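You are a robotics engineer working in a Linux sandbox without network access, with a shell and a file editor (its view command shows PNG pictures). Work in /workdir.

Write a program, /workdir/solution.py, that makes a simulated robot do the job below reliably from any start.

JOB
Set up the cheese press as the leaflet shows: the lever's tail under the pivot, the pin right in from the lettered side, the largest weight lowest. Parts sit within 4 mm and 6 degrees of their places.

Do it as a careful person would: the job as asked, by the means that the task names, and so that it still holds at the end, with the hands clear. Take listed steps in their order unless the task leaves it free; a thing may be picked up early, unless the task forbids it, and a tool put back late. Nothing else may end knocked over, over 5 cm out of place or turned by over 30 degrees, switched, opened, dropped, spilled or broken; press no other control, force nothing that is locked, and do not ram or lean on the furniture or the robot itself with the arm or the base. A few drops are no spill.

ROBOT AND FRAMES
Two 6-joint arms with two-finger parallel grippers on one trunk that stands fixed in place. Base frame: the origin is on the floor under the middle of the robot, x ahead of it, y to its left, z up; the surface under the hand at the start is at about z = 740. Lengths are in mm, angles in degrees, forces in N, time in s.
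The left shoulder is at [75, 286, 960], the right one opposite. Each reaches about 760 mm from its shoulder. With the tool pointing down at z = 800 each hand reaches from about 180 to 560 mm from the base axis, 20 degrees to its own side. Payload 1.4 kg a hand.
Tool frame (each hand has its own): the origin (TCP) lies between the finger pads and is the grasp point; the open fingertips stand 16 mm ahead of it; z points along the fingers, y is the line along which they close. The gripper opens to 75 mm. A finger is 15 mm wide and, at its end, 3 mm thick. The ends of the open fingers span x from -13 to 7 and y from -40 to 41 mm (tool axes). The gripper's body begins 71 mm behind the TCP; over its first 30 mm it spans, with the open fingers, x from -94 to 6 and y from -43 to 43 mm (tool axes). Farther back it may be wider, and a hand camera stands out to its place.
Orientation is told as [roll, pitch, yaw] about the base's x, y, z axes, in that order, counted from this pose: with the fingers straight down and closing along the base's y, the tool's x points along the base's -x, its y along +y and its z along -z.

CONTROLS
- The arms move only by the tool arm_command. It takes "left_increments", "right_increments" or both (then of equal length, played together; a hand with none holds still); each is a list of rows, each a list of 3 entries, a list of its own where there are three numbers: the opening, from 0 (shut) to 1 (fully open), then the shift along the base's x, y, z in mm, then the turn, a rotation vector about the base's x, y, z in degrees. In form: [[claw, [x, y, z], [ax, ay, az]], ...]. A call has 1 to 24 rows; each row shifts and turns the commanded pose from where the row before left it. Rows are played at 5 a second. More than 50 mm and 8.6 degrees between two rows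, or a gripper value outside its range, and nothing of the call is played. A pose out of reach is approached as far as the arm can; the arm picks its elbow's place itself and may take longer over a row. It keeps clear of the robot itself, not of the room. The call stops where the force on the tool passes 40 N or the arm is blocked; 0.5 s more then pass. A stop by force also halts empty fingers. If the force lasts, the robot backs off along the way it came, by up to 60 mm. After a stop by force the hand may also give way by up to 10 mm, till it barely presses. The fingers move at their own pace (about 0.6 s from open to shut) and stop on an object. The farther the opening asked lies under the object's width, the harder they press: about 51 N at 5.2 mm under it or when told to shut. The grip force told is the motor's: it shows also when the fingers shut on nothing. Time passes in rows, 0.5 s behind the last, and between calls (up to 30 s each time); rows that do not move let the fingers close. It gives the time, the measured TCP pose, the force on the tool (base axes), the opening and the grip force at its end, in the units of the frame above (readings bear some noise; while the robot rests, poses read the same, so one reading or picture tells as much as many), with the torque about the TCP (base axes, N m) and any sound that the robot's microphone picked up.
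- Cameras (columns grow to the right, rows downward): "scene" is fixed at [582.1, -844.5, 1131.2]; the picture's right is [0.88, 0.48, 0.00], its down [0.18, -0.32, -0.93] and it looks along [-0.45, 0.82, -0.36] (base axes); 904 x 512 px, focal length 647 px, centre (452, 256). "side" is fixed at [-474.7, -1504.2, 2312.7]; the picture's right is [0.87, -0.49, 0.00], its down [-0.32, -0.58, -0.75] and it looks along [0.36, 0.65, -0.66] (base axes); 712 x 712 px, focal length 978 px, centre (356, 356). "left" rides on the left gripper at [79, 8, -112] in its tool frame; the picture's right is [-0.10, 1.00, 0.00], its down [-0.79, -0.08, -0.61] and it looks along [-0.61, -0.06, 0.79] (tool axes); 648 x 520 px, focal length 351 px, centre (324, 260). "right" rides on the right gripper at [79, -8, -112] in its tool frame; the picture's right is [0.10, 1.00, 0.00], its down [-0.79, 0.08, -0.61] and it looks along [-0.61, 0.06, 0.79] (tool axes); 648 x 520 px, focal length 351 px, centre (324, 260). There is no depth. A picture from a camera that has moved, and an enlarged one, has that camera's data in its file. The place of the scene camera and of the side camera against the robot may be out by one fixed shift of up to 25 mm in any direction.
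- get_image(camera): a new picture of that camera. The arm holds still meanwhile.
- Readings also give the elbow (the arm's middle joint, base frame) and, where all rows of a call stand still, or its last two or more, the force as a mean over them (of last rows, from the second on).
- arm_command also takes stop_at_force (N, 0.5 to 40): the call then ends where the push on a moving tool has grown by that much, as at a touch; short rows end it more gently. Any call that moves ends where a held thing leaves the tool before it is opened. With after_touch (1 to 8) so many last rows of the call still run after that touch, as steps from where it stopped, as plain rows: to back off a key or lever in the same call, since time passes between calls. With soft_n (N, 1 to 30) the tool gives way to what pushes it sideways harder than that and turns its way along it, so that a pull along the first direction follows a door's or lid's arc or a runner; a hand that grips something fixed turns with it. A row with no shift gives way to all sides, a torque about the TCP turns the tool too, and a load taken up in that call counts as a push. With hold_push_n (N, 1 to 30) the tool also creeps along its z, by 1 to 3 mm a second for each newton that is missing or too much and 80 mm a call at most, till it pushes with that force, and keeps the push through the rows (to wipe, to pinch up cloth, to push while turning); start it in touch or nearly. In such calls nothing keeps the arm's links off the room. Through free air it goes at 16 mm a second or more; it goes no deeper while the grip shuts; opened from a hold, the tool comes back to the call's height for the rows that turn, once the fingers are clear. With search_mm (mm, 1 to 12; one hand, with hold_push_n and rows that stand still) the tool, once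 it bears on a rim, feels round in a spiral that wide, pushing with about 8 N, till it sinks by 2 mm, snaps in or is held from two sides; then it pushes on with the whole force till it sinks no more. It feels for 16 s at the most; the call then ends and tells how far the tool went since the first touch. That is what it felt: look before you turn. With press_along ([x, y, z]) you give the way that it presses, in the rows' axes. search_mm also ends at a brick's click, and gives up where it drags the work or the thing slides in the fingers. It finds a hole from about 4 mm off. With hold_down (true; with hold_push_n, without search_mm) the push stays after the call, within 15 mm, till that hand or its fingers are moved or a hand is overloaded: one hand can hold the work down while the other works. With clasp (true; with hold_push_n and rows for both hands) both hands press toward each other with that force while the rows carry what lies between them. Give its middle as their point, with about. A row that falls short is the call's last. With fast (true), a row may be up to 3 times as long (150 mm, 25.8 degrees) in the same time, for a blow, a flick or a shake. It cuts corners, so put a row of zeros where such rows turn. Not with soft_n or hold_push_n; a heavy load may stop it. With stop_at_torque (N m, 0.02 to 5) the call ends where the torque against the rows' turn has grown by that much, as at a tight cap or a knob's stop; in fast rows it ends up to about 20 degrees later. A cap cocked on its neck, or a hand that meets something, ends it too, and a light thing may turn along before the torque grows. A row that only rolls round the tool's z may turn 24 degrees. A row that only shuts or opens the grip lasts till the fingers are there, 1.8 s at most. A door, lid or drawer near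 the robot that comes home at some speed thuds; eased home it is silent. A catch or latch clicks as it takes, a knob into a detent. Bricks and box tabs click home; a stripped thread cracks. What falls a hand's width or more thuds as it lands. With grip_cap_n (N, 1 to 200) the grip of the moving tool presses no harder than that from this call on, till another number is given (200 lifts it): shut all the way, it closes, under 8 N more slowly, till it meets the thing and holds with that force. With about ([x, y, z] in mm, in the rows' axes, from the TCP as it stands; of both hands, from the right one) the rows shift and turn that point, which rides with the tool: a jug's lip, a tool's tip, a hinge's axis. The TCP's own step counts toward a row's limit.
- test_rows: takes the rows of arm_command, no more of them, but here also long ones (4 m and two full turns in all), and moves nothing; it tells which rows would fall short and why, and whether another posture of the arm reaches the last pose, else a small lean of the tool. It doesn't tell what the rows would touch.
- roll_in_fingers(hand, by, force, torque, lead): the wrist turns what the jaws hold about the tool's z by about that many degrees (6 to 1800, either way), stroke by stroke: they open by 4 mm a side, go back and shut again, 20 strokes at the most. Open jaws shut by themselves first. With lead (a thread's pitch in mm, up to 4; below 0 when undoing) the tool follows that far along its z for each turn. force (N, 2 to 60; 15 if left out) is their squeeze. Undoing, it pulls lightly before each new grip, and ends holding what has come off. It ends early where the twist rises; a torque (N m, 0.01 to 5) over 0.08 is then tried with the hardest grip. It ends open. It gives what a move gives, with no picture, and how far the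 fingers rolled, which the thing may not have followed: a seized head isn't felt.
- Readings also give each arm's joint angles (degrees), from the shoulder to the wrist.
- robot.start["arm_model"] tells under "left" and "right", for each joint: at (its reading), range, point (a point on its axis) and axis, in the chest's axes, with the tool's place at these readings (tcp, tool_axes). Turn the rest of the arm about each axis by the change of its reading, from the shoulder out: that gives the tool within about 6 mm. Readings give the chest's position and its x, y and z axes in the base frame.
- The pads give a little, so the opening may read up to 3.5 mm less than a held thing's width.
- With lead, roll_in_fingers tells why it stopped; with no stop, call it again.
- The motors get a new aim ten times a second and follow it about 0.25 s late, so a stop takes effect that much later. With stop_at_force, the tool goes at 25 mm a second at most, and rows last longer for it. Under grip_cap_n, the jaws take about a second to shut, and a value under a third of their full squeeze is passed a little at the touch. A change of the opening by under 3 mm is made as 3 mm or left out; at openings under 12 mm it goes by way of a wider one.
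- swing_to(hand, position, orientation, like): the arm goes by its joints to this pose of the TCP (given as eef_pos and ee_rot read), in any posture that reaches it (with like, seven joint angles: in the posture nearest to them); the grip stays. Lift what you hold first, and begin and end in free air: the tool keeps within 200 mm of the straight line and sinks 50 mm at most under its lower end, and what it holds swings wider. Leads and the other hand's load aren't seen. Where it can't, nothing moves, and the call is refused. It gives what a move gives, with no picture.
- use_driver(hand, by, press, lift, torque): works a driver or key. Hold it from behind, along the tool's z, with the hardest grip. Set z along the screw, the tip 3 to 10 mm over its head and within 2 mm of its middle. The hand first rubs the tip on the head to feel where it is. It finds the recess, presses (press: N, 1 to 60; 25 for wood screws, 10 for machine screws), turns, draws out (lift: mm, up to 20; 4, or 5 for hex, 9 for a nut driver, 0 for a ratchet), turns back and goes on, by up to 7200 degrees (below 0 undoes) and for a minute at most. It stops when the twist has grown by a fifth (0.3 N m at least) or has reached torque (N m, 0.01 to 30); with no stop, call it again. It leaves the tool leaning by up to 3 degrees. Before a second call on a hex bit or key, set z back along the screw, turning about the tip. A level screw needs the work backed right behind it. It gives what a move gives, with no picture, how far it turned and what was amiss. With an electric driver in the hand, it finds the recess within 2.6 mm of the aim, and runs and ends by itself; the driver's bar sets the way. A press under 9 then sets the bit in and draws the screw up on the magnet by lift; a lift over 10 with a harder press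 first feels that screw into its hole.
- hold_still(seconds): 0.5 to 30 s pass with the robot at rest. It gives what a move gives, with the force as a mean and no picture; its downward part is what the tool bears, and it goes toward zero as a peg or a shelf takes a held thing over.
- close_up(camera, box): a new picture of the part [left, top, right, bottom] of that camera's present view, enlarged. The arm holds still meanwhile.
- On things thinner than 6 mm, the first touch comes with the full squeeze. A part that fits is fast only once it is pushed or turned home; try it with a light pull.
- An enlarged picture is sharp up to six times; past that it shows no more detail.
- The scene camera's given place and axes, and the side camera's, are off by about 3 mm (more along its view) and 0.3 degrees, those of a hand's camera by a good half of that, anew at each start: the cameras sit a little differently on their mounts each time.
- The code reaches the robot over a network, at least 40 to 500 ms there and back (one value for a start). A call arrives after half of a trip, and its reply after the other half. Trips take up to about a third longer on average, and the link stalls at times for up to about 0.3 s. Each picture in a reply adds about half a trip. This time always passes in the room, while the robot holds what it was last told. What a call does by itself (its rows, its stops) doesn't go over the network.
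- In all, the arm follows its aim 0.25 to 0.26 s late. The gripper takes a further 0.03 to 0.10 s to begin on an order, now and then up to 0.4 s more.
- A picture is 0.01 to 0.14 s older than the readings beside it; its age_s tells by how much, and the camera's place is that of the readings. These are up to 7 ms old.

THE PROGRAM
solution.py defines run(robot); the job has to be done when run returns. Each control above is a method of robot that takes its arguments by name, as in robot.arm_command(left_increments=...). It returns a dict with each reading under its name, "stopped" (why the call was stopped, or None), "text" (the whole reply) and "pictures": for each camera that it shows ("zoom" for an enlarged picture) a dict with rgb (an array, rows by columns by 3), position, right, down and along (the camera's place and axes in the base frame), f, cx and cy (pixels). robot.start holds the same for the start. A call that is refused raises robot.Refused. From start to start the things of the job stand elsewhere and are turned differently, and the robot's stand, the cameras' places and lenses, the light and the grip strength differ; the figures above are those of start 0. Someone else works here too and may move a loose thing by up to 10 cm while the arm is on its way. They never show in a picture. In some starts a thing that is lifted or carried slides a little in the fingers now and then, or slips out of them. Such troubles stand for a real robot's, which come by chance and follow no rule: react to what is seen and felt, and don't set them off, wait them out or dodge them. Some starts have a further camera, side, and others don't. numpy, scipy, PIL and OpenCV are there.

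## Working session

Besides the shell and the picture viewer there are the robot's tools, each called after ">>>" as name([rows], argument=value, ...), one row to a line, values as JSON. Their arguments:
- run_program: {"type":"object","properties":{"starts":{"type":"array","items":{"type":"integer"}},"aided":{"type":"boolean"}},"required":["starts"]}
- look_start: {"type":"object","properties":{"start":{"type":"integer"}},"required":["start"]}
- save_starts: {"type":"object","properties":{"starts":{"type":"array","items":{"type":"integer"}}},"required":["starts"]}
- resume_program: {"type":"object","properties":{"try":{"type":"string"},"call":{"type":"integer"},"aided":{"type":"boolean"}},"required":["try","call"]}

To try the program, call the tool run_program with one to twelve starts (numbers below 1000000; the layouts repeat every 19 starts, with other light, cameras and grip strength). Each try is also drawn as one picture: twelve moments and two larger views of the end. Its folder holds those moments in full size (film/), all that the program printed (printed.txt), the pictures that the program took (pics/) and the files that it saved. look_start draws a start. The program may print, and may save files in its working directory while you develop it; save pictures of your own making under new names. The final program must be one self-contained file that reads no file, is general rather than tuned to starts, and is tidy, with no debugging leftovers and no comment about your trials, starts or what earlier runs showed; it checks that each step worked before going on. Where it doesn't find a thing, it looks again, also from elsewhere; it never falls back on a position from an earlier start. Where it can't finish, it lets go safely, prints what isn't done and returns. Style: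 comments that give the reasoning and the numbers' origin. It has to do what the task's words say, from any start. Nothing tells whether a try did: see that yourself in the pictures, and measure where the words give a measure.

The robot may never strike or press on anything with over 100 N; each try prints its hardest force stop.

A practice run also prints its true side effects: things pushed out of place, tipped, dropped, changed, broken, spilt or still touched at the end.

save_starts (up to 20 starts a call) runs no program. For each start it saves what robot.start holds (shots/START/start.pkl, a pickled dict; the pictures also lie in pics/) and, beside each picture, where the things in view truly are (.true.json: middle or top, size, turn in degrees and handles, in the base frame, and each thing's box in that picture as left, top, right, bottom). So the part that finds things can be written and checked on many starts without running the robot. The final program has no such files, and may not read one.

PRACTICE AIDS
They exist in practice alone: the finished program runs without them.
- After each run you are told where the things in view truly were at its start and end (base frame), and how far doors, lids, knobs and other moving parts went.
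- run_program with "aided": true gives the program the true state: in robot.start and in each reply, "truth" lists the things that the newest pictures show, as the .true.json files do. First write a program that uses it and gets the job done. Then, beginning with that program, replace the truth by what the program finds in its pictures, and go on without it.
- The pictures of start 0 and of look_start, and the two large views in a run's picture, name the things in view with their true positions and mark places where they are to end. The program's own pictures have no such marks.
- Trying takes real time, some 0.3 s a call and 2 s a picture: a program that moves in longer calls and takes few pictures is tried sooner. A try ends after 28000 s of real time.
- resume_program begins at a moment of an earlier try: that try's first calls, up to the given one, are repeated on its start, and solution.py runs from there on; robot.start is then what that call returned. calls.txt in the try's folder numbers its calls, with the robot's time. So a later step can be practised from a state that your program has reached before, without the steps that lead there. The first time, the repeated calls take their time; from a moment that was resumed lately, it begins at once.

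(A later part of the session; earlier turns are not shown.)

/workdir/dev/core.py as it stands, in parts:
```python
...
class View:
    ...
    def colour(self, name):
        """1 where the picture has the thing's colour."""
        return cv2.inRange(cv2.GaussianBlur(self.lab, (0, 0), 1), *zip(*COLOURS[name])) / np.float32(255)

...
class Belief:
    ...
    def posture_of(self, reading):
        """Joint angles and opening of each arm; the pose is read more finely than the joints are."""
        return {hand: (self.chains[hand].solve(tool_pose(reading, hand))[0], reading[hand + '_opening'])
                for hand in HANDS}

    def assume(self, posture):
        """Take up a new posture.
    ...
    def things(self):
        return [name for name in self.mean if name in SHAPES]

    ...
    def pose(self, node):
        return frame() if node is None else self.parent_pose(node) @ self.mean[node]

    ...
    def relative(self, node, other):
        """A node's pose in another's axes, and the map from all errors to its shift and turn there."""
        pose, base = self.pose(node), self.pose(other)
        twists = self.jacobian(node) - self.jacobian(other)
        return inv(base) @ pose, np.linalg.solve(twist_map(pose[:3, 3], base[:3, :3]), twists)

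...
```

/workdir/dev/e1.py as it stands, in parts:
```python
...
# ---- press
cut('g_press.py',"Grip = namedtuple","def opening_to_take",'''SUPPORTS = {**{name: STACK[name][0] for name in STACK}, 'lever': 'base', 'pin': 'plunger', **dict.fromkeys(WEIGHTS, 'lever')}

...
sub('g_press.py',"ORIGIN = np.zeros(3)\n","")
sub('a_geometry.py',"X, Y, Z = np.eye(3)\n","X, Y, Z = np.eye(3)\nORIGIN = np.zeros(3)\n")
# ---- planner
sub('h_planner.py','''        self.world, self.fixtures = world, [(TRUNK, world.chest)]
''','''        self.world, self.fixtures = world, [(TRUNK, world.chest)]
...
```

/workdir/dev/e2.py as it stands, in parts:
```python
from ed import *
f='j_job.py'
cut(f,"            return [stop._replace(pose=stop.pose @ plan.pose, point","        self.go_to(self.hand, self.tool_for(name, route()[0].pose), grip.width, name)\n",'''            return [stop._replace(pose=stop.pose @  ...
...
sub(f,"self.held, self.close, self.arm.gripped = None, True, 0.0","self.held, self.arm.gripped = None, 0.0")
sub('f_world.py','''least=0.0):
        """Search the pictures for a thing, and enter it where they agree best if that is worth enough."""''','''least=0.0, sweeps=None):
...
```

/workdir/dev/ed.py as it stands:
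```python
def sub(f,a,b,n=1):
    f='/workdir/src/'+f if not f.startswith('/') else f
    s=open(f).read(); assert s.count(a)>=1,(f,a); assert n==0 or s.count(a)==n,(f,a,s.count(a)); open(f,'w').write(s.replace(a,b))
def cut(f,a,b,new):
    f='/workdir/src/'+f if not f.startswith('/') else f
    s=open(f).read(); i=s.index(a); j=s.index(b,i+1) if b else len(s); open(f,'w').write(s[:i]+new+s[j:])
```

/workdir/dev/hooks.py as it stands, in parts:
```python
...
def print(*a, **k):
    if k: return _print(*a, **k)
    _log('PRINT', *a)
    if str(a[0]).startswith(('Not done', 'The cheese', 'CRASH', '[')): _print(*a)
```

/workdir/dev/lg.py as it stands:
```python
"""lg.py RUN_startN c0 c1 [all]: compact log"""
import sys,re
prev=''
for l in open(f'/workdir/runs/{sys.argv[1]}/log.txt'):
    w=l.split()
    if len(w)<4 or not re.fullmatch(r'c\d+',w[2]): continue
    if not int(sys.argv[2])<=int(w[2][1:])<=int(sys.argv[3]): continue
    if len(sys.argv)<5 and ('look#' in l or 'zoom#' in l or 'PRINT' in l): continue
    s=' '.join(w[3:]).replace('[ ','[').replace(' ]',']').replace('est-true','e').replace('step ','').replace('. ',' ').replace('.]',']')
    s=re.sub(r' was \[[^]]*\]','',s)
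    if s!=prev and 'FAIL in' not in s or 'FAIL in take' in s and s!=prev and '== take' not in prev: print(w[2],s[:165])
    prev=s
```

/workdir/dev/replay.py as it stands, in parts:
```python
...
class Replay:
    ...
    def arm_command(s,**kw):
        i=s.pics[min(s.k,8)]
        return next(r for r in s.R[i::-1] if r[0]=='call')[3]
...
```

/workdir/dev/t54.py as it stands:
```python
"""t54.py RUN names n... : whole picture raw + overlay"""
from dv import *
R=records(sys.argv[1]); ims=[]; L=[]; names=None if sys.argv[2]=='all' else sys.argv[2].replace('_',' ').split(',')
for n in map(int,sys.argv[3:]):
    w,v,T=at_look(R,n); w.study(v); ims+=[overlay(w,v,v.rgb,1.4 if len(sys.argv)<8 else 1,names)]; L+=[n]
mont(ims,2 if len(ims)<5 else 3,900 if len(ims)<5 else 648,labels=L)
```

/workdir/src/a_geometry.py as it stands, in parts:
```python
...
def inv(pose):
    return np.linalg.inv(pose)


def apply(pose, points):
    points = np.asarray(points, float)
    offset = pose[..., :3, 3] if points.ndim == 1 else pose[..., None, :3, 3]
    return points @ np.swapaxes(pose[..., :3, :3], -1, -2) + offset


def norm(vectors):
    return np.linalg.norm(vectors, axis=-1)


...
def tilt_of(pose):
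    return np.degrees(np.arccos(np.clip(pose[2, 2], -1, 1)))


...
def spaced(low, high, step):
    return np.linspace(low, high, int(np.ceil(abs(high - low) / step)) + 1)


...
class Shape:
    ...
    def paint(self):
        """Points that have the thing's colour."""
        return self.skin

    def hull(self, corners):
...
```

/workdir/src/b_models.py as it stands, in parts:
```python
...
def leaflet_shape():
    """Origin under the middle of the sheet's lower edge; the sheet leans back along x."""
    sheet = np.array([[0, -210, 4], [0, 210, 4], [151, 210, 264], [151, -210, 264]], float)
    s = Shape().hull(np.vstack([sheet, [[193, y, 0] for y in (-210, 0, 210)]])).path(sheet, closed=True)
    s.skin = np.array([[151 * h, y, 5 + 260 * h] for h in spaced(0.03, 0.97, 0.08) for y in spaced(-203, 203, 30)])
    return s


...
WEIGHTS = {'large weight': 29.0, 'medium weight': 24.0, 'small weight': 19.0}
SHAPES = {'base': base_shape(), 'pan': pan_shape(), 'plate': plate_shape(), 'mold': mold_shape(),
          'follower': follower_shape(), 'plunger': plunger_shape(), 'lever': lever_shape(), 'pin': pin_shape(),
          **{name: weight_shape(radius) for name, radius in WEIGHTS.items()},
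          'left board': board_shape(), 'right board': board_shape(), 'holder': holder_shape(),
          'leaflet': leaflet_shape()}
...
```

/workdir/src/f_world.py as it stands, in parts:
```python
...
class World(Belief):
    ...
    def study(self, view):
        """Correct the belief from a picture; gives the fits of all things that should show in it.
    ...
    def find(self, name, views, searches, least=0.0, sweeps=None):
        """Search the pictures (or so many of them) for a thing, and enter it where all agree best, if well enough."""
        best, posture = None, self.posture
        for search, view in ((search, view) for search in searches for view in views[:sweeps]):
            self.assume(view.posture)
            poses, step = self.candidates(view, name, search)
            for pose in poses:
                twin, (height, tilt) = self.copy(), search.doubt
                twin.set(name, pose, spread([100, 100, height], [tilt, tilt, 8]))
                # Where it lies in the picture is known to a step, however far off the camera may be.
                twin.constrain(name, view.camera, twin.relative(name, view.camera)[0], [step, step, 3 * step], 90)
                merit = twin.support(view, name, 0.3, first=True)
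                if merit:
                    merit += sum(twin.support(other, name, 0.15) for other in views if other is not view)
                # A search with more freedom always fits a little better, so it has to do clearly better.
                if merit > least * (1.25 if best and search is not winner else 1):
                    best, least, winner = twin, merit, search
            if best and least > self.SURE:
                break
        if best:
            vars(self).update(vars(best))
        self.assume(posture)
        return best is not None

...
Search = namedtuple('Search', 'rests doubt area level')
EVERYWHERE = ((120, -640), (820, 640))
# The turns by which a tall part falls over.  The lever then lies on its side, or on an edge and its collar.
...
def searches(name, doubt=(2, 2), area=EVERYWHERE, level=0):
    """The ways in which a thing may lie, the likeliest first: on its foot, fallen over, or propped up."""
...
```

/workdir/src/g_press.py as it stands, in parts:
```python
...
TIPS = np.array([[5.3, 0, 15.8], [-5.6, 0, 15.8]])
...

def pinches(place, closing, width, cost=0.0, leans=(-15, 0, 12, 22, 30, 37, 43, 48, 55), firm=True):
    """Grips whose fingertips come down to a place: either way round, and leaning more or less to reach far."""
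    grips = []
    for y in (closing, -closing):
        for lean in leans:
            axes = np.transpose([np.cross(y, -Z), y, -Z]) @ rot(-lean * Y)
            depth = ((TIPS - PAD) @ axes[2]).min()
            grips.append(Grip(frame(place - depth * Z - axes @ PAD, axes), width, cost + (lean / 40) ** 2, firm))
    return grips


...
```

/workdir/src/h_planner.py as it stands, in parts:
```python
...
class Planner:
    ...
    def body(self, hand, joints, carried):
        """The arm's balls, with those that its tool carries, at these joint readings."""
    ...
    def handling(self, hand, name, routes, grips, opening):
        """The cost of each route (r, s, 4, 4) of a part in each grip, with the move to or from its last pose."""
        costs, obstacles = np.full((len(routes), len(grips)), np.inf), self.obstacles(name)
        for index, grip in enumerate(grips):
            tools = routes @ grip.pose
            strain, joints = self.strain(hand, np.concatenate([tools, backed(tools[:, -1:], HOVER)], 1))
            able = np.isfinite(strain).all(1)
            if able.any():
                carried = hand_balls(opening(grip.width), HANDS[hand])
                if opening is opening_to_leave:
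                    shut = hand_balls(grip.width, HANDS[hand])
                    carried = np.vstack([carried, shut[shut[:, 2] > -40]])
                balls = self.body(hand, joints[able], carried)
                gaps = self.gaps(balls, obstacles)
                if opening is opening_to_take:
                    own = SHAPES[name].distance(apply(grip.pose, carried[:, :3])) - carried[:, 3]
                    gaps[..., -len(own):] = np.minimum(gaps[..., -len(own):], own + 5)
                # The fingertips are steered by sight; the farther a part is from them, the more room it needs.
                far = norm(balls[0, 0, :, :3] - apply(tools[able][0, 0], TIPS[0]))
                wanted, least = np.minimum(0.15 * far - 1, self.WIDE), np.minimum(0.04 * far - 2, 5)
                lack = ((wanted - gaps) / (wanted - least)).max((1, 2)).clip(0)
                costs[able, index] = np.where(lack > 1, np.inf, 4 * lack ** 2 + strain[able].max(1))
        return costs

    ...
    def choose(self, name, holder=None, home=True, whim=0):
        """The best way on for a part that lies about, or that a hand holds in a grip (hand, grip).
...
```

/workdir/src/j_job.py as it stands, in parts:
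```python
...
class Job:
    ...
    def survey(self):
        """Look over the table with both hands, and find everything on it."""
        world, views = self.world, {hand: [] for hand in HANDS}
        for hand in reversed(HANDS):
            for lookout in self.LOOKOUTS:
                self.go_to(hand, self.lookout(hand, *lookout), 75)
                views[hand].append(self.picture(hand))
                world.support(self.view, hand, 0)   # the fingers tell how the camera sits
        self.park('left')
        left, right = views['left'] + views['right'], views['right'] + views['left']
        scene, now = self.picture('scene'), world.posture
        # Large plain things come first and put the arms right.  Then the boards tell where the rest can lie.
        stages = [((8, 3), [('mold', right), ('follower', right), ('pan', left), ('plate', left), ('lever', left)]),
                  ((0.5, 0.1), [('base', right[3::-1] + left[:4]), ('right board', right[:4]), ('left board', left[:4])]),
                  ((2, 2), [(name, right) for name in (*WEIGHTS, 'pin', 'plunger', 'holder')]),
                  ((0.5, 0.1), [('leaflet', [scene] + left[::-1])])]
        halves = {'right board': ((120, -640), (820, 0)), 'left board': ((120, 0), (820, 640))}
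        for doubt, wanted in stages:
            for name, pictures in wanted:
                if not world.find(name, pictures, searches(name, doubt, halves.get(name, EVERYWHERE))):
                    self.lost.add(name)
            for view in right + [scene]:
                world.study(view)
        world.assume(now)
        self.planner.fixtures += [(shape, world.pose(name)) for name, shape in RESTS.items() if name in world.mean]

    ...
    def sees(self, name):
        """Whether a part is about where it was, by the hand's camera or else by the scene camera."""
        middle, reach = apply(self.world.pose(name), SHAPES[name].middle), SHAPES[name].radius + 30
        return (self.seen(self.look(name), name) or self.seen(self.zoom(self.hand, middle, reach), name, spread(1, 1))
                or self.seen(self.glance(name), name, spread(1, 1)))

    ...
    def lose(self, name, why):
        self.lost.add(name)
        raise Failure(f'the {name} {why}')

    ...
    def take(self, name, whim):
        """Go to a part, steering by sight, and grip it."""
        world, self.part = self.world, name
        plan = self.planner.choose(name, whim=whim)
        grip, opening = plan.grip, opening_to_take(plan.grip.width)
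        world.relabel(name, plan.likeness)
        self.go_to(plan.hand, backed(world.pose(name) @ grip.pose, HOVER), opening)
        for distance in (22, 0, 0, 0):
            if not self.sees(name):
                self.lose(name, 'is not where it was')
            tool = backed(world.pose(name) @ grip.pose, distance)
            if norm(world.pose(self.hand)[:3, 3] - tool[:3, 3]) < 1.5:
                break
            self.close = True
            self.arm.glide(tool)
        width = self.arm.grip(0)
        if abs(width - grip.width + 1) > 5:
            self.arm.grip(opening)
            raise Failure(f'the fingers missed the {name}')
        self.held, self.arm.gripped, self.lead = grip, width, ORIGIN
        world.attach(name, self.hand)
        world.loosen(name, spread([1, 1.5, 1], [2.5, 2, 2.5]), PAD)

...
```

View /workdir/m.png

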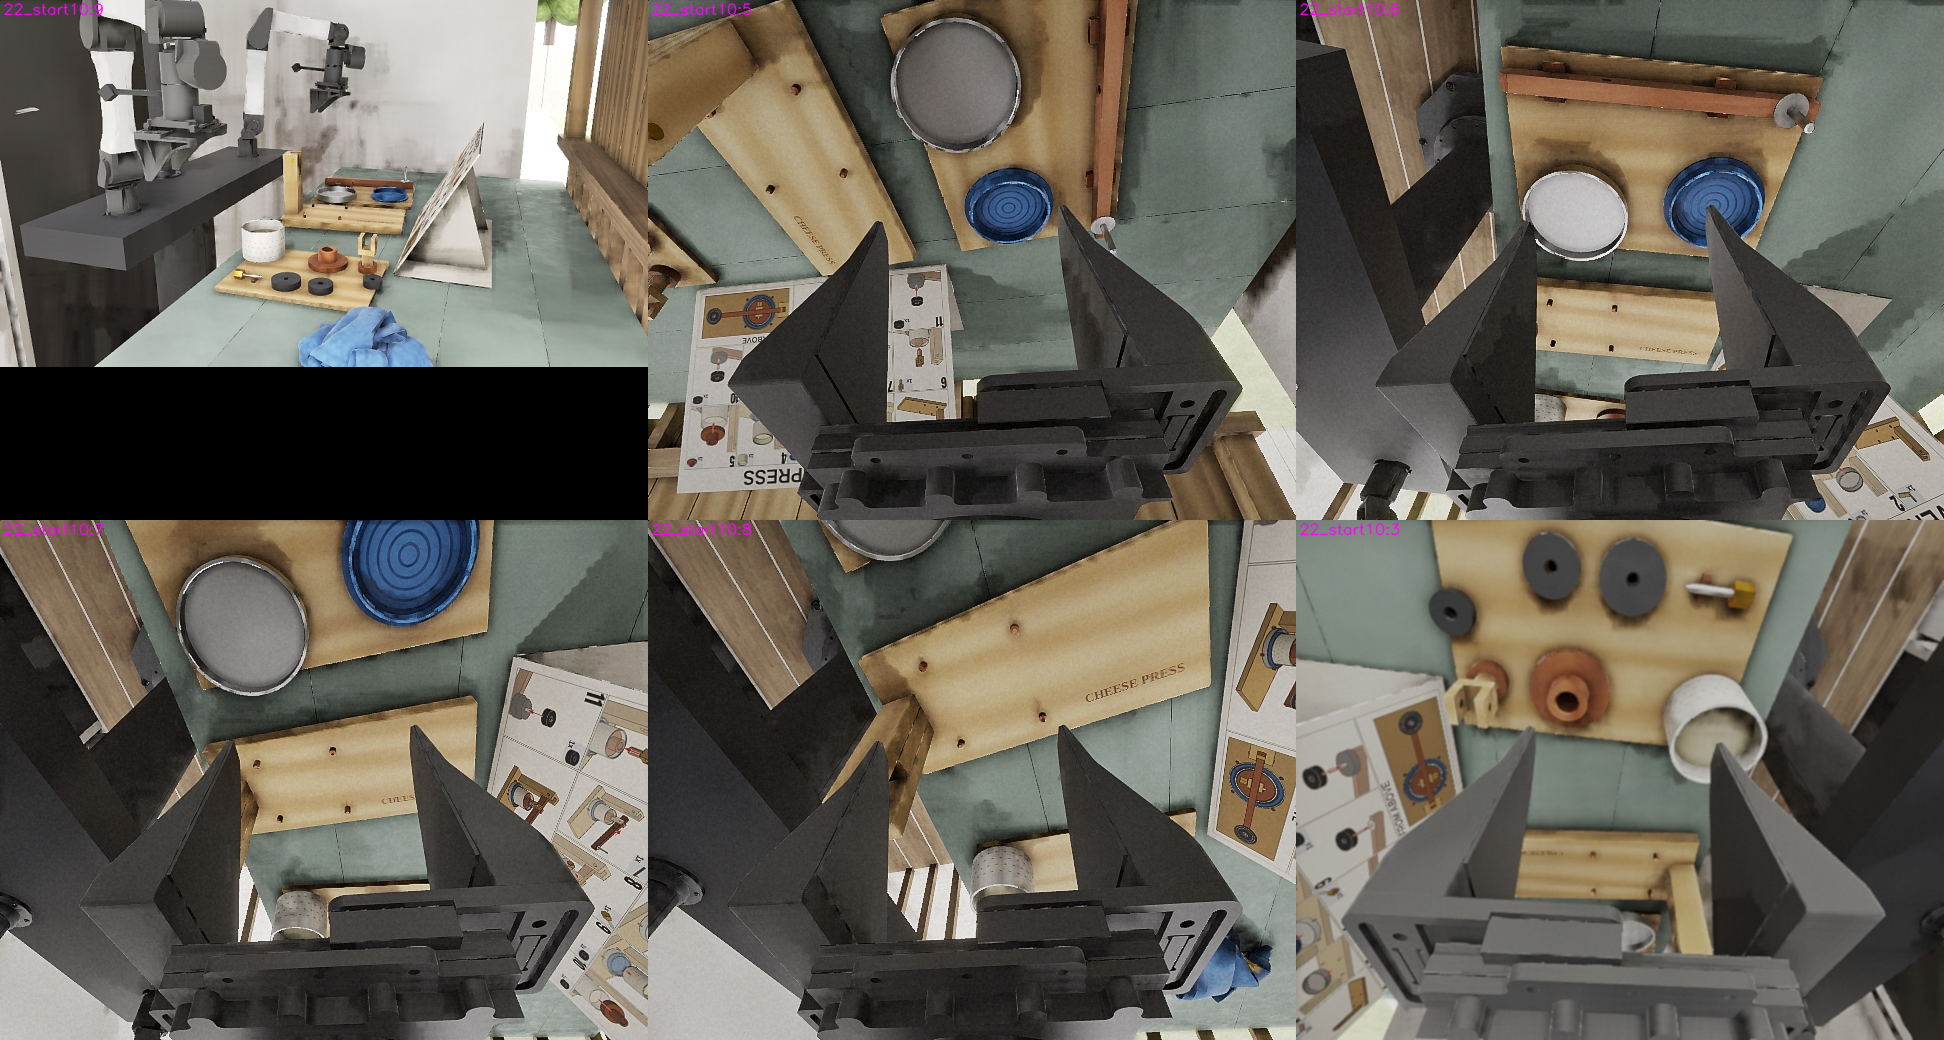

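```bash
cd /workdir/dev; cat > e3.py <<'E'
from ed import *
sub('a_geometry.py','''        """Points that have the thing's colour."""
        return self.skin
''','''        """Points that have the thing's colour; its foot is lost in what it stands on."""
        return self.skin[self.skin[:, 2] > 2]
''')
sub('b_models.py',"""    s.skin = np.array([[151 * h, y, 5 + 260 * h] for h in spaced(0.03, 0.97, 0.08) for y in spaced(-203, 203, 30)])
""","""    s.paint = np.array([[151 * h, y, 5 + 260 * h] for h in spaced(0.03, 0.97, 0.08) for y in spaced(-203, 203, 30)])
""")
sub('f_world.py',"EVERYWHERE = ((120, -640), (820, 640))","EVERYWHERE = ((120, -640), (760, 640))")
sub('f_world.py',"least * (1.25 if best","least * (1.4 if best")
cut('j_job.py',"        # Large plain things come first","        world.assume(now)","""        # Large plain things come first and put the arms right.  The leaflet covers its own drawings of the small
        # parts, and the boards tell where those lie.
        stages = [((8, 3), [('mold', right), ('follower', right), ('pan', left), ('plate', left), ('lever', left)]),
                  ((0.5, 0.1), [('base', right[3::-1] + left[:4]), ('right board', right[:4]), ('left board', left[:4]),
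                                ('leaflet', right + [scene])]),
                  ((2, 2), [(name, right) for name in (*WEIGHTS, 'pin', 'plunger', 'holder')])]
        halves, area = {'right board': ((120, -640), (760, 0)), 'left board': ((120, 0), (760, 640))}, EVERYWHERE
        for doubt, wanted in stages:
            for name, pictures in wanted:
                if not world.find(name, pictures, searches(name, doubt, halves.get(name, area))):
                    self.lost.add(name)
            for view in right + [scene]:
                world.study(view)
            if 'right board' in world.mean:
                board = apply(world.pose('right board'), SHAPES['right board'].skin)[:, :2]
                area = board.min(0) - 30, board.max(0) + 30
""")
sub('j_job.py',"""            if not self.sees(name):
                self.lose(name, 'is not where it was')
            tool =""","""            if not self.sees(name) and not down:     # between the fingers it may well be hidden
                self.lose(name, 'is not where it was')
            tool =""")
sub('j_job.py',"        for distance in (22, 0, 0, 0):","        for distance, down in ((22, False), (0, False), (0, True), (0, True)):")
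sub('g_press.py',"leans=(-15, 0, 12,","leans=(-25, -15, 0, 12,")
sub('h_planner.py',"""                balls = self.body(hand, joints[able], carried)
                gaps = self.gaps(balls, obstacles)
                if opening is opening_to_take:
""","""                # The camera has to see past the beam, which is drawn too large.
                sight = np.linspace(self.world.mean[hand + ' camera'][:3, 3], TIPS[0], 8)
                carried = np.vstack([carried, np.insert(sight, 3, -15, -1)])
                balls = self.body(hand, joints[able], carried)
                gaps = self.gaps(balls, obstacles)
                if opening is opening_to_take:
""")
E
PYTHONPATH=. python3 e3.py; cd ..; python3 build.py dev/hooks.py; cd dev;  export OMP_NUM_THREADS=1
cat > t65.py <<'E'
from replay import *
for run in sys.argv[1:]:
    r=Replay(run); j=Job(r); j.go_to=lambda hand,*a,**k: j.world.assume(j.world.posture_of(r.arm_command())); j.park=lambda h: j.world.assume(j.world.posture_of(r.arm_command()))
    t=time.process_time(); j.survey(); w=j.world; out=[]
    for n in w.things():
        if n in r.T and n!='base':
            e=(w.relative(n,'base')[0]-inv(r.T['base'])@r.T[n])[:3,3]
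            if norm(e)>4 or tilt_of(w.pose(n))>4 or n in('leaflet',): out.append('%s %s t%.0f'%(n,e,tilt_of(w.pose(n))))
    for n in ('pan','pin','small weight','lever'):
        try: p=j.planner.choose(n); out.append('%s:%s %.0f%s'%(n[:3],p.hand[0],p.cost,'' if p.home else 'v'))
        except Failure as e: out.append(n+' NOPLAN')
    print(run,'%.0fs'%(time.process_time()-t),j.lost or '','; '.join(out),flush=True)
E
(python3 t65.py 022_start{10,0,3,5} 021_start6 017_start4 > /tmp/a.txt 2>&1 &) ; (python3 t65.py 022_start{2,8,11,12} 017_start{7,9} > /tmp/b.txt 2>&1 &); cd ..; python3 dev/lg.py 022_start12 395 503 | cut -c1-170
```

```text
c397 glanced true [2.1 0.1 137] e [-3.4 1.2 0.7]
c397 fault lever 1.24 [-0.9 2 -1.7] [-0.1 0.5 0.5]
c397 == take lever
c397 PLAN lever right cost 5.1 home pad [70 0 19.9] lean 55
c407 grip 0 -> 15.4
c407 == push lever 14
c408 wide lever 3.0 False
c408 wide lever 7.5 True
c409 retreat 14 13
c412 b miss [-1.6 1 9.5 0.4 1.9 -0.3] ex 0.8 lead [1.1 2.4 9.5] true [5 -1.1 141] e [-2.5 -0.3 -11.6] F [1.5, 1.8, -6.2]
c415 b miss [-4.3 3.4 2 0.1 4.8 -0.1] ex 3.5 lead [4.1 6.5 11.4] true [5.9 -1.3 148] e [0 -2.3 -14.5] F [-0.8, 0.2, -6.2]
c417 wide lever 3.0 False
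c417 wide lever 7.5 False
c418 f miss [-2.9 3.2 5.2 1.1 1.3 0.2] ex 2.1 lead [2.7 2.8 7.5] true [7 -0.3 144] e [-3.4 -2.8 -9.4] F [9.4, 2.1, -2.4]
c420 wide lever 3.0 False
c420 wide lever 7.5 False
c421 f miss [-0.1 2.2 5.7 0.8 0 0] ex 1.0 lead [4.5 2.6 8] true [4 -0.2 144] e [-3.6 -2.1 -8.5] F [8.6, 1.0, -2.3]
c423 wide lever 3.0 False
c423 wide lever 7.5 False
c424 f miss [0.1 1.5 3.6 0.7 -0.3 -0.1] ex 0.3 lead [5.5 2.5 6] true [4 0.8 146] e [-4 -2.6 -8.1] F [3.9, 0.1, -2.5]
c426 wide lever 3.0 False
c426 wide lever 7.5 False
c427 f miss [1.3 1 3.4 0.4 -0.6 -0.2] ex 0.5 lead [6.1 1.2 5.7] true [3 0.9 146] e [-4.3 -2.2 -7.5] F [8.2, 1.4, -2.8]
c429 wide lever 3.0 False
c429 wide lever 7.5 False
c430 f miss [1.3 0.5 1.2 0.3 -0.7 -0.3] ex 0.5 lead [6.4 0.3 3.6] true [2.1 0.9 148] e [-3.4 -1.8 -7.1] F [-9.0, -2.6, -5.3]
c432 wide lever 3.0 False
c432 wide lever 7.5 False
c433 T miss [2.8 -0.3 -0.9 -0.6 -0.4 -0.6] ex 1.7 lead [-0.3 -2.4 2.7] true [1.1 1.1 144] e [-4.3 -1.5 -4.9] F [7.9, 2.9, -1.5]
c435 wide lever 3.0 False
c435 wide lever 7.5 False
c436 T miss [2.8 -0.3 -3 -0.5 -0.4 -0.6] ex 1.7 lead [-0.5 -4.7 -0.3] true [1.1 1.1 146] e [-4.3 -1.5 -4.8] F [-8.1, -0.5, -4.9]
c438 wide lever 3.0 False
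c438 wide lever 7.5 False
c439 T miss [2.4 0.3 -1.5 -0.4 -1.1 -0.5] ex 1.3 lead [-0 -6.6 -1.8] true [1.1 0.1 145] e [-4 -0.9 -4.4] F [6.4, 2.7, -3.0]
c441 wide lever 3.0 False
c441 wide lever 7.5 False
c442 T miss [1.6 0.8 -3.3 -0 -0.7 -0.3] ex 0.9 lead [0.7 -7.7 -5.2] true [2.1 0.9 146] e [-4.1 -2.1 -4.1] F [-7.5, -0.8, -4.5]
c444 grip 28 -> 28.3
c444 LEFT lever true [4.1 -0 137] e [-6.5 -1.6 5.7]
c447 glanced true [4.1 -0 137] e [-3.2 0.9 1.1]
c447 fault lever 1.28 [1.2 1.9 -1.3] [0.2 0.6 0.9]
c447 == take lever
c447 PLAN lever right cost 7.6 home pad [70 0 19.9] lean 55
c454 grip 0 -> 15.4
c454 == push lever 14
c456 retreat 14 13
c459 b miss [-0.4 -2 -0.7 -0.7 -0.5 0.1] ex 0.8 lead [-1.8 -0.2 -0.7] true [1.1 0.1 143] e [-0.7 2.1 -0.5] F [-9.7, -3.2, -1.8]
c462 f miss [0.1 -1.3 0.9 -0.3 0.1 0.1] ex 0.1 lead [-0.8 -0.2 0.9] true [1 -0.9 141] e [-0.9 2.3 -0.8] F [4.6, 1.7, 1.3]
c465 f miss [1.9 -1.4 1.7 -0.4 -0.7 -0.1] ex 1.1 lead [-1.7 -2.1 1.8] true [0 -0.8 140] e [-1.9 2.2 0.3] F [9.7, 2.2, 1.3]
c468 f miss [2.1 -1.1 0.5 -0.5 -0.6 0.1] ex 1.3 lead [-2.4 -3.9 0.7] true [0 -0.8 141] e [-2.1 2.1 0.4] F [8.3, 2.5, 2.4]
c471 f miss [1.9 -1.1 0.5 -0.5 -0.4 0.1] ex 1.1 lead [-3.1 -5.3 0.7] true [0 -0.8 141] e [-1.8 2 0.1] F [-1.9, 0.1, -1.7]
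c474 f miss [0.9 -0.9 0.4 -0.6 -0.4 0.1] ex 0.1 lead [-3.7 -5.9 0.6] true [-0 -1.8 141] e [-0.9 2.9 0.2] F [9.7, 4.1, 1.7]
c477 T miss [0.2 -0.8 -4.5 -0.3 0.5 -0] ex 2.1 lead [-0.6 0 -3.9] true [1 -0.9 140] e [-1.4 1.7 1.6] F [2.7, 1.6, 2.3]
c480 T miss [1.5 -1.2 -2.8 -0.4 -0.1 -0.2] ex 0.4 lead [-1.5 -1.3 -5.2] true [1 -0.9 139] e [-2.4 1.9 1.7] F [1.7, 0.9, 2.1]
c483 T miss [1.2 -1.2 -1.7 -0.3 -1.3 -0.2] ex 0.1 lead [-2.3 -2.2 -6.9] true [3 -1 138] e [-4.2 2 3] F [8.5, 2.1, 3.9]
c485 grip 28 -> 28.3
c485 LEFT lever true [5.1 -0.1 137] e [-4.9 0.9 4.3]
c488 glanced true [5.1 -0.1 137] e [-4.6 0.1 1.4]
c488 fault lever 0.84 [0.9 1.2 -1.2] [-0.2 0.7 0.9]
c488 HOME lever true [5.1 -0.1 137] e [-4.6 0.1 1.4] turn [-0.2 0.7 0.9]
c488 fault plunger 1.07 [-1.9 1 -0.7] [-0.2 0.2 1.1]
c488 fault lever 0.84 [0.9 1.2 -1.2] [-0.2 0.7 0.9]
c488 == take pin
c488 PLAN pin right cost 1.7 home pad [-11 0 4] lean 48
c500 grip 0 -> 19.2
c503 == bring pin
c503 PLAN pin right cost 3.5 home pad [-8.3 -0 3.5] lean 49
```

```bash
cd /workdir; python3 dev/lg.py 022_start12 280 397 | cut -c1-150 | grep -v wide | tail -32;  python3 dev/lg.py 022_start12 503 640 | cut -c1-170
```

```text
c322 glanced true [36.1 1 165] e [-1.7 0.7 0.7]
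c325 f miss [-1.1 -0.5 1.9 -0.3 0.7 0.2] ex -0.3 lead [-0.1 0.8 2.7] true [36 0 166] e [-1.4 0.5 -0.6] F [9.0, 2.3, 0.5]
c328 T miss [-0.7 1.1 -0.3 0 0.6 0.3] ex -1.8 lead [1.3 0.5 2.3] true [37 -1.9 160] e [-2.5 0.6 -0.8] F [-7.2, -1.3, -2.3]
c331 T miss [-0.2 2 -5.7 0.8 -0.8 0.6] ex 3.3 lead [3 0.7 -3.4] true [36.8 -3.9 155] e [-2.6 1.5 3.7] F [0.3, 0.1, 1.6]
c334 T miss [2.2 -0.6 -3.6 -0.1 -0.8 -0] ex 1.2 lead [2 -1.5 -4.3] true [36.1 0.2 153] e [-3.8 0.5 3.7] F [-1.4, -0.6, -0.6]
c337 T miss [1.2 1 -0.2 0 -0.7 -0.3] ex -1.7 lead [3.2 -2.2 -3.9] true [37 -2.7 149] e [-3.8 1.8 4.3] F [1.7, 0.5, -0.4]
c340 T miss [1 -0.1 -1.1 -0.1 -0.1 0.2] ex -0.9 lead [2.8 -2.8 -5] true [38 -0.9 146] e [-4.2 0.9 3.8] F [-3.5, -0.8, -0.5]
c343 f miss [-0.1 -1.4 -2.9 -0.4 -1.3 -0.1] ex -0.2 lead [1.5 -3 -7.4] true [34.1 0.4 152] e [0 1.2 -1.9] F [3.1, 0.9, 2.2]
c344 glanced true [34.1 0.4 152] e [1.4 1.7 -4.7]
c347 f miss [-1.9 1.1 2.8 -0.7 -0.1 -0.5] ex 0.6 lead [1.4 2.2 2.1] true [31 -1.4 151] e [1.6 1.3 -4.6] F [-0.1, -0.7, 0.4]
c350 f miss [-1.6 -0.1 2.5 -0.5 0.8 -0.2] ex 0.3 lead [1 4.1 4] true [29.1 -0.3 153] e [3.3 0.8 -4.9] F [-9.6, -2.1, -2.9]
c353 f miss [-1.3 -1.2 1.9 -0 0.7 0.3] ex 0.2 lead [-0.2 5.5 5.2] true [29.1 0.5 154] e [2.9 0.2 -5.4] F [-0.2, -0.7, -0.2]
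c356 f miss [0.1 -0.1 2.5 0.1 0.3 0] ex 0.4 lead [-0.1 5.6 7.3] true [27 -0.4 151] e [3.7 0.4 -4] F [10.6, 2.8, 2.5]
c359 f miss [0.1 0.5 -2.1 0.3 -0.4 -0] ex -0.0 lead [0.4 5.3 4.7] true [26 -1.2 153] e [4.1 0.7 -2.6] F [-3.7, -1.3, -3.4]
c362 T miss [-3.9 0.3 -2 0.4 0.1 0.2] ex 1.5 lead [-0 3.7 2.5] true [21 -1 154] e [4.7 0.3 -3.4] F [-6.1, -5.2, -1.5]
c365 T miss [0.8 0.4 -1 0.5 0.1 0.3] ex -1.9 lead [0.4 1.9 2.2] true [16.9 -1.8 152] e [4.2 0.9 -3] F [-9.1, -4.5, -2.3]
c368 T miss [-0 -0.1 1.2 0.1 0.5 0.1] ex -1.9 lead [0.2 2.1 3.7] true [12 -0.6 151] e [3.9 0.4 -4] F [-4.6, -2.2, -0.6]
c371 T miss [-1.7 0.4 -1.3 0.5 -0.1 0.2] ex -0.7 lead [0.5 3.6 1.9] true [6.9 -1.3 150] e [4 0.6 -2.2] F [-7.4, -3.0, -2.5]
c374 T miss [1.7 0.2 -1.6 0.3 -0.2 0.1] ex -2.1 lead [0.7 1.8 0.8] true [-2 -0.8 148] e [3.3 0.3 -1.3] F [2.8, 0.3, 0.7]
c375 glanced true [-2 -0.8 148] e [3.5 -0.7 -1.6]
c378 f miss [1.9 0.5 -1.1 0.2 -0.2 -0.4] ex 1.1 lead [1 -0.3 -0.2] true [-2 -0.7 141] e [0.1 -0.3 1.4] F [7.8, 0.3, 4.3]
c381 f miss [1.9 0.4 2 -0.1 0.9 -0.2] ex 1.1 lead [1.3 -1.6 1.8] true [-2 -0.7 141] e [0.5 -0 -2.9] F [-1.7, -1.5, 1.6]
c384 f miss [1.6 0.3 3.6 -0.2 -0.1 -0.4] ex 0.8 lead [1.6 -2.7 3.5] true [-1 -0.8 140] e [-0.4 0.1 -2.3] F [7.7, 2.3, 2.8]
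c387 f miss [2 0.1 4.1 -0.4 -0.1 -0.3] ex 1.2 lead [1.6 -4.2 4.1] true [-1 -0.8 140] e [-0.8 0.4 -2.8] F [7.4, 2.3, 2.4]
c390 f miss [0.9 -0.4 3.9 -0.5 0 -0.3] ex 0.1 lead [1.2 -4.6 3.9] true [-1 -0.8 140] e [0.4 0.9 -2.7] F [4.5, 2.6, 0.9]
c393 T miss [0.5 -0.8 0.3 -0.3 0.8 -0.4] ex -0.5 lead [-0.6 -0.3 4.2] true [1.1 0.1 138] e [-1.6 0.2 -1.6] F [8.4, 2.4, 2.2]
c394 grip 28 -> 28.3
c394 LEFT lever true [2.1 0.1 137] e [-2.6 0.2 -0.6]
c397 glanced true [2.1 0.1 137] e [-3.4 1.2 0.7]
c397 fault lever 1.24 [-0.9 2 -1.7] [-0.1 0.5 0.5]
c397 == take lever
c397 PLAN lever right cost 5.1 home pad [70 0 19.9] lean 55
c503 == bring pin
c503 PLAN pin right cost 3.5 home pad [-8.3 -0 3.5] lean 49
c510 wide pin 3.0 True
c513 wide pin 3.0 False
c513 wide pin 7.5 True
c513 f miss [4.3 -6.7 -5.2 0.6 4.8 -4.5] ex 4.1 lead [4.7 -6.5 -5.7] true [-2.1 -62.4 151] e [-0.4 -11 1.5] F [0.0, -0.6, 0.9]
c516 f miss [-2.2 -3.9 -7 -0.5 4.4 -2] ex 3.3 lead [2.7 -10.2 -12.3] true [-0.1 -54.4 151] e [-1.5 -12.4 3.4] F [-3.4, -4.2, -0.4]
c519 f miss [-4.1 -3.3 -3 -0.8 0.7 0.2] ex -0.3 lead [0.5 -13.4 -14.8] true [0.9 -53.5 149] e [-3.1 -11.2 4.5] F [-5.2, -5.8, -0.5]
c522 f miss [-5.3 -2.2 -2.1 -0.9 0.2 0.8] ex -1.3 lead [-0.5 -15.3 -16.6] true [2 -52.6 149] e [-3.1 -11 4.2] F [-0.7, 5.7, 4.5]
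c525 f miss [-1.3 -1.7 -0.5 -0.8 -0.1 0.6] ex -0.4 lead [-1 -1.4 -0.2] true [3 -51.6 149] e [-3.2 -10.8 2.9] F [1.1, 7.8, 5.1]
c526 glanced true [3 -51.6 149] e [-3.2 -10.8 2.9]
c529 f miss [1.6 -1.4 0 -0.6 -0.8 0.1] ex 0.3 lead [1.7 -0.8 0.1] true [3.1 -50.6 149] e [-2.3 -11.3 2.9] F [-1.0, 5.9, 5.0]
c532 f miss [1.3 -1.6 2.2 -0.6 -1.3 -0.6] ex 1.0 lead [3.1 -1.8 2.2] true [4.1 -50.7 148] e [-2.7 -11 2.3] F [-4.0, 1.0, 3.4]
c535 f miss [1.7 -2 2.9 -0.4 -1.4 -1] ex 1.8 lead [5 -3.3 4.7] true [3.9 -50.6 148] e [-2.3 -11.3 1.7] F [0.4, 5.9, 4.1]
c538 f miss [1.6 -2.1 3.7 -0.2 -2.1 -1.3] ex 2.6 lead [6.9 -5 8] true [3.9 -49.6 148] e [-2 -12 1.5] F [-0.2, 4.3, 4.0]
c541 f miss [1.3 -2.2 4.2 -0 -1.5 -1.1] ex 3.1 lead [8.4 -6.9 11.7] true [3.7 -49.6 148] e [-1.7 -11.7 0.7] F [0.8, 7.1, 1.7]
c541 retreat 3 2
c545 f miss [-0.9 -2.2 5.1 0.2 -0.8 -0.3] ex 2.9 lead [-0.2 -2 8] true [4.2 -50.6 147] e [-2.5 -12 0.5] F [0.6, 4.8, 2.6]
c548 f miss [0.6 -1.5 5.5 -0.2 -0.9 -0.3] ex 3.4 lead [1.4 -3.2 13] true [5.2 -51.7 147] e [-2.5 -12.3 0.2] F [3.5, 9.8, -0.7]
c551 f miss [1.4 -0.8 4.9 0.1 -1.1 -0.4] ex 2.7 lead [3 -3.8 17.3] true [7.1 -52.8 148] e [-3.4 -11.8 0.1] F [0.3, 5.0, -3.3]
c554 f miss [1.9 -0.1 3.3 0.2 -1.2 -0.4] ex 1.1 lead [5 -3.6 20] true [9.1 -53.9 150] e [-4.3 -11.1 -0.2] F [3.1, 9.8, -0.3]
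c557 f miss [0.6 2.3 -1 0.4 -1.2 -0.3] ex 0.1 lead [5.4 -1.2 18.5] true [10.2 -51.9 154] e [-2.7 -11.7 0.1] F [-3.3, -2.1, -3.5]
c558 glanced true [11.2 -52 154] e [-3.7 -11.7 0.1]
c561 f miss [3.6 2.5 -1 0.5 -1.1 -0.4] ex 2.0 lead [3.4 2.3 3.6] true [11 -51 154] e [-3.2 -12.2 -0] F [-2.8, -0.1, -0.6]
c564 wide pin 3.0 False
c564 wide pin 7.5 False
c564 f miss [0.2 2.1 -1.1 0.4 0.2 -0] ex 0.9 lead [3.5 4 2.7] true [10 -47.9 154] e [-2.9 -11.9 -1] F [-2.2, 0.4, 1.1]
c567 wide pin 3.0 False
c567 wide pin 7.5 False
c567 f miss [-1.2 2 -1.4 0.4 0.6 0.2] ex 0.8 lead [2.1 5.4 1.6] true [9 -46.8 153] e [-2.2 -11.6 -0] F [-5.5, -5.4, -1.1]
c570 f miss [-2.5 1.4 -1.3 0.4 0.6 0.2] ex 0.3 lead [0.7 6.3 0.7] true [9.1 -44.8 153] e [-2.9 -12.3 -0.1] F [-4.5, -6.5, -0.9]
c573 f miss [-3.9 0.4 -1.2 0.4 0.4 0.1] ex 0.0 lead [-0.8 6.3 -0.1] true [8 -43.7 153] e [-2.7 -12 -0.2] F [-6.1, -5.9, -2.7]
c576 wide pin 3.0 False
c576 wide pin 7.5 False
c576 T miss [1.8 0.6 -0.5 0.3 -0.2 0.3] ex -0.6 lead [1.8 0.4 -0.1] true [7.1 -41.7 152] e [-2.4 -11.3 0] F [-5.5, -5.4, -0.6]
c579 T miss [4.4 1 -0.4 0.4 -0.5 0.3] ex 2.0 lead [6.1 1.7 -0.5] true [7.4 -35.7 153] e [-2 -12.4 -0.9] F [-10.2, -5.6, -0.3]
c582 T miss [2.2 1 -0.8 0.7 -0.5 -0.2] ex -0.2 lead [7.4 2.5 -1.2] true [7.5 -33.7 153] e [-1.7 -12.7 -0.5] F [-11.2, -5.8, 1.9]
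c585 T miss [3.1 1.6 -1.4 1 0.1 -0.7] ex 0.7 lead [10.3 4 -2.4] true [8.8 -28.8 152] e [-2 -10.9 0.5] F [-12.7, -6.3, 4.7]
c588 wide pin 3.0 True
c588 T miss [-6.6 0.7 -2.7 2.5 2.8 -1.9] ex 1.7 lead [3.2 3.9 -4.6] true [7.7 -26.7 152] e [-1.1 -2.9 -0.3] F [-13.3, -7.0, 4.1]
c591 T miss [-8.2 1.2 -0.6 1.3 0.4 -0.6] ex -1.0 lead [1.1 4.8 -4.6] true [7.3 -25.6 152] e [-1 -2 -0.7] F [-12.0, -5.5, 5.2]
c594 T miss [-1.2 1.4 -0.3 0.7 0.3 -0.3] ex -1.7 lead [0.6 5.8 -4.9] true [7.3 -26.6 152] e [-1 -0.6 -0.9] F [-11.0, -4.2, 4.7]
c597 T miss [2.9 2.6 -2.2 0.4 0.3 0.3] ex 0.3 lead [3.2 8.1 -7] true [8.3 -21.6 152] e [-1.8 4.9 0.8] F [-14.1, -5.9, 9.0]
c599 grip 32.8 -> 32.5
c599 LEFT pin true [72.6 -129.8 -656] e [-65.9 114.4 808.8]
c601 wide pin 6.0 False
c602 glanced true [344.9 -92 -731] e [-339.1 76.7 883.8]
c602 wide pin 6.0 False
c603 == locate pin
c604 find pin False [452.6 -249.3 9]
c627 == locate pin
c628 find pin False [452.6 -249.3 9]
```

View /workdir/runs/022_start12/film.png

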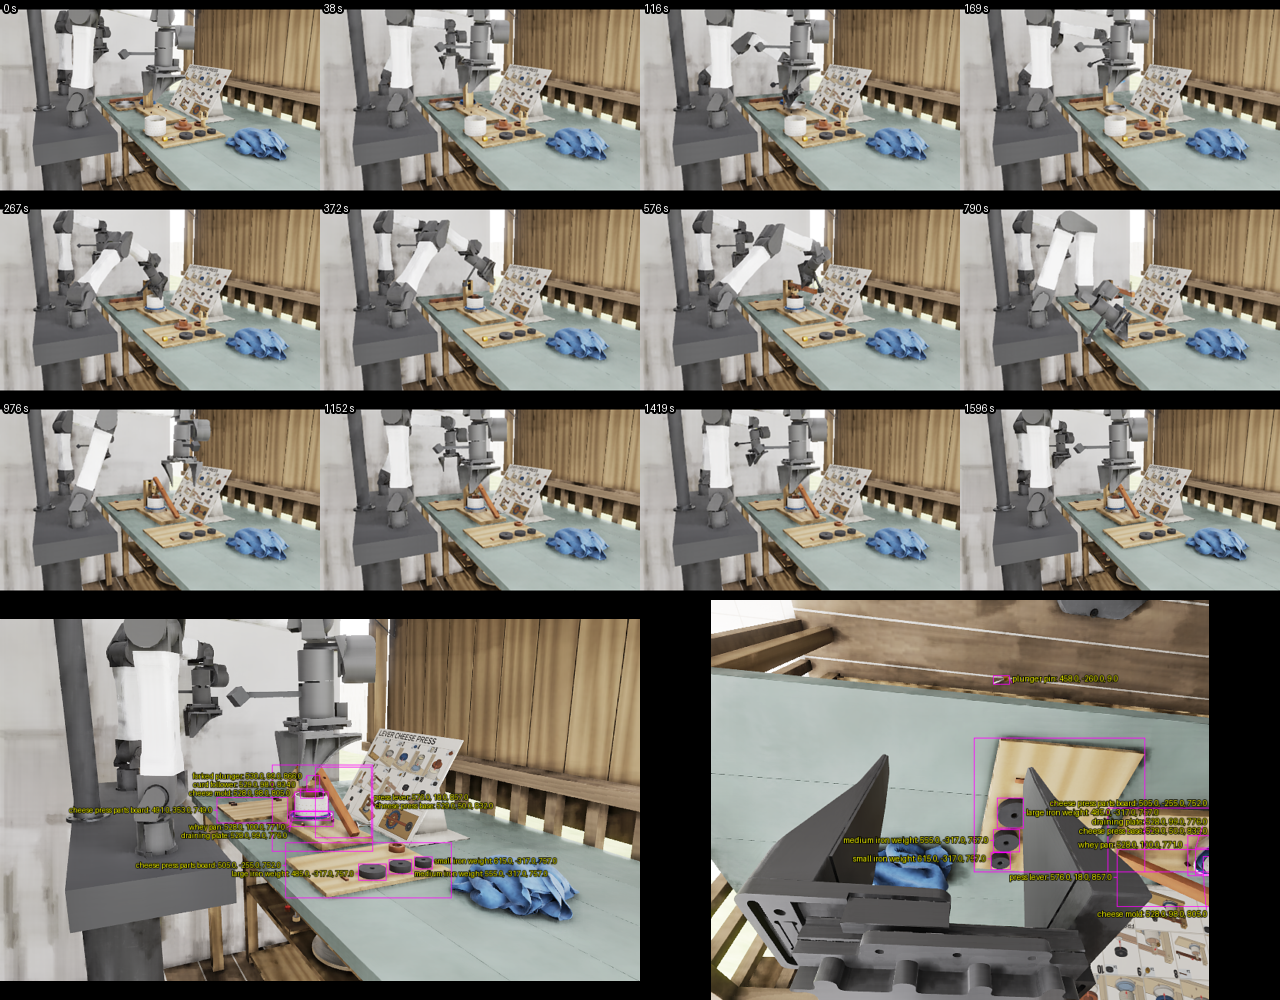

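```bash
cd /workdir; grep -E ' c(39[67]|40[0-9]|41[0-5]|48[2-8]|50[0-9]|51[0-6]) (look|zoom)' runs/022_start12/log.txt | cut -c12-170; cat /tmp/a.txt /tmp/b.txt
```

```text
c396 look#208 r lever:0.71 leftB:0.72 mold:0.68 base:0.62 plung:0.55 leafl:0.79 follo:0.43!
c397 zoom#209 s base:0.67 leafl:0.65! lever:0.83 leftB:0.71 pan:0.78 plung:0.70 mold:0.83 plate:0.78 follo:0.74
c401 look#211 r lever:0.71 base:0.81 leafl:0.80 leftB:0.76 plung:0.50 mold:0.83 pan:0.92 plate:0.45!
c403 look#212 r lever:0.66 leafl:0.79 base:0.77 mold:0.80 leftB:0.75 pan:0.91 plate:0.58
c405 look#213 r lever:0.68 leafl:0.81 leftB:0.72 mold:0.77 plate:0.60 pan:0.90 base:0.88
c408 look#214 r lever:0.42! leafl:0.81 mold:0.48! base:0.38! leftB:0.73 pan:0.90 plate:0.55 plung:0.00! follo:0.05!
c409 zoom#215 r lever:0.62 mold:0.47! leftB:0.89 base:0.31!
c411 look#216 r lever:0.67 leafl:0.79 mold:0.80 base:0.65 leftB:0.77 pan:0.89 plate:0.54
c412 zoom#217 r lever:0.70 leftB:0.74 mold:0.73 base:0.28!
c414 look#218 r lever:0.57 leafl:0.80 mold:0.78 leftB:0.77 base:0.88 plate:0.50! pan:0.91
c415 zoom#219 r mold:0.74 lever:0.15! leftB:0.88
c482 look#261 r lever:0.57 leafl:0.82 mold:0.76 base:0.87 leftB:0.76 pan:0.91 plate:0.68 follo:0.00!
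c483 zoom#262 r lever:0.60 mold:0.73 base:0.87 leftB:0.87 follo:0.64
c487 look#263 r lever:0.59 leftB:0.74 mold:0.75 leafl:0.81 base:0.76 plung:0.52 follo:0.61 pan:0.00!
c488 zoom#264 s base:0.67 leafl:0.69! lever:0.82 leftB:0.71 pan:0.80 plung:0.70 mold:0.82 plate:0.76 follo:0.72
c502 look#269 r rightB:0.74 base:0.63 lever:0.71 large:0.77 leafl:0.80 holde:0.71 pin:0.49!
c503 zoom#270 r large:0.82 rightB:0.83 holde:0.81 pin:0.52 leafl:0.70
c506 look#271 r base:0.64 leafl:0.88 lever:0.63 plung:0.70 mold:0.59 follo:0.54 pin:0.49! rightB:0.83
c507 zoom#272 r plung:0.80 leafl:0.91 lever:0.84 pin:0.52
c509 look#273 r base:0.66 pan:0.74 leafl:0.85 lever:0.73 plate:0.60 mold:0.63 leftB:0.73 follo:0.54 plung:0.73 rightB:0.78 pin:0.38!
c510 zoom#274 r mold:0.60 follo:0.67 plung:0.76 base:0.71 pin:0.49! lever:0.78
c512 look#275 r base:0.62 leafl:0.85 lever:0.71 mold:0.63 plate:0.62 pan:0.74 follo:0.57 leftB:0.74 plung:0.72 pin:0.38! rightB:0.75
c513 zoom#276 r follo:0.72 base:0.72 plung:0.81 mold:0.68 pin:0.48! lever:0.89 leafl:0.96
c515 look#277 r base:0.64 lever:0.74 leafl:0.85 mold:0.60 plate:0.60 pan:0.73 follo:0.52 plung:0.78 leftB:0.78 rightB:0.79 pin:0.66
c516 zoom#278 r plung:0.80 pin:0.71 follo:0.66 base:0.79 mold:0.61 lever:0.80 leafl:0.93
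```

```bash
cd /workdir/dev; export OMP_NUM_THREADS=1; python3 t54.py 022_start12 all 208 213 214 217 264 209
```

```text
(no output)
```

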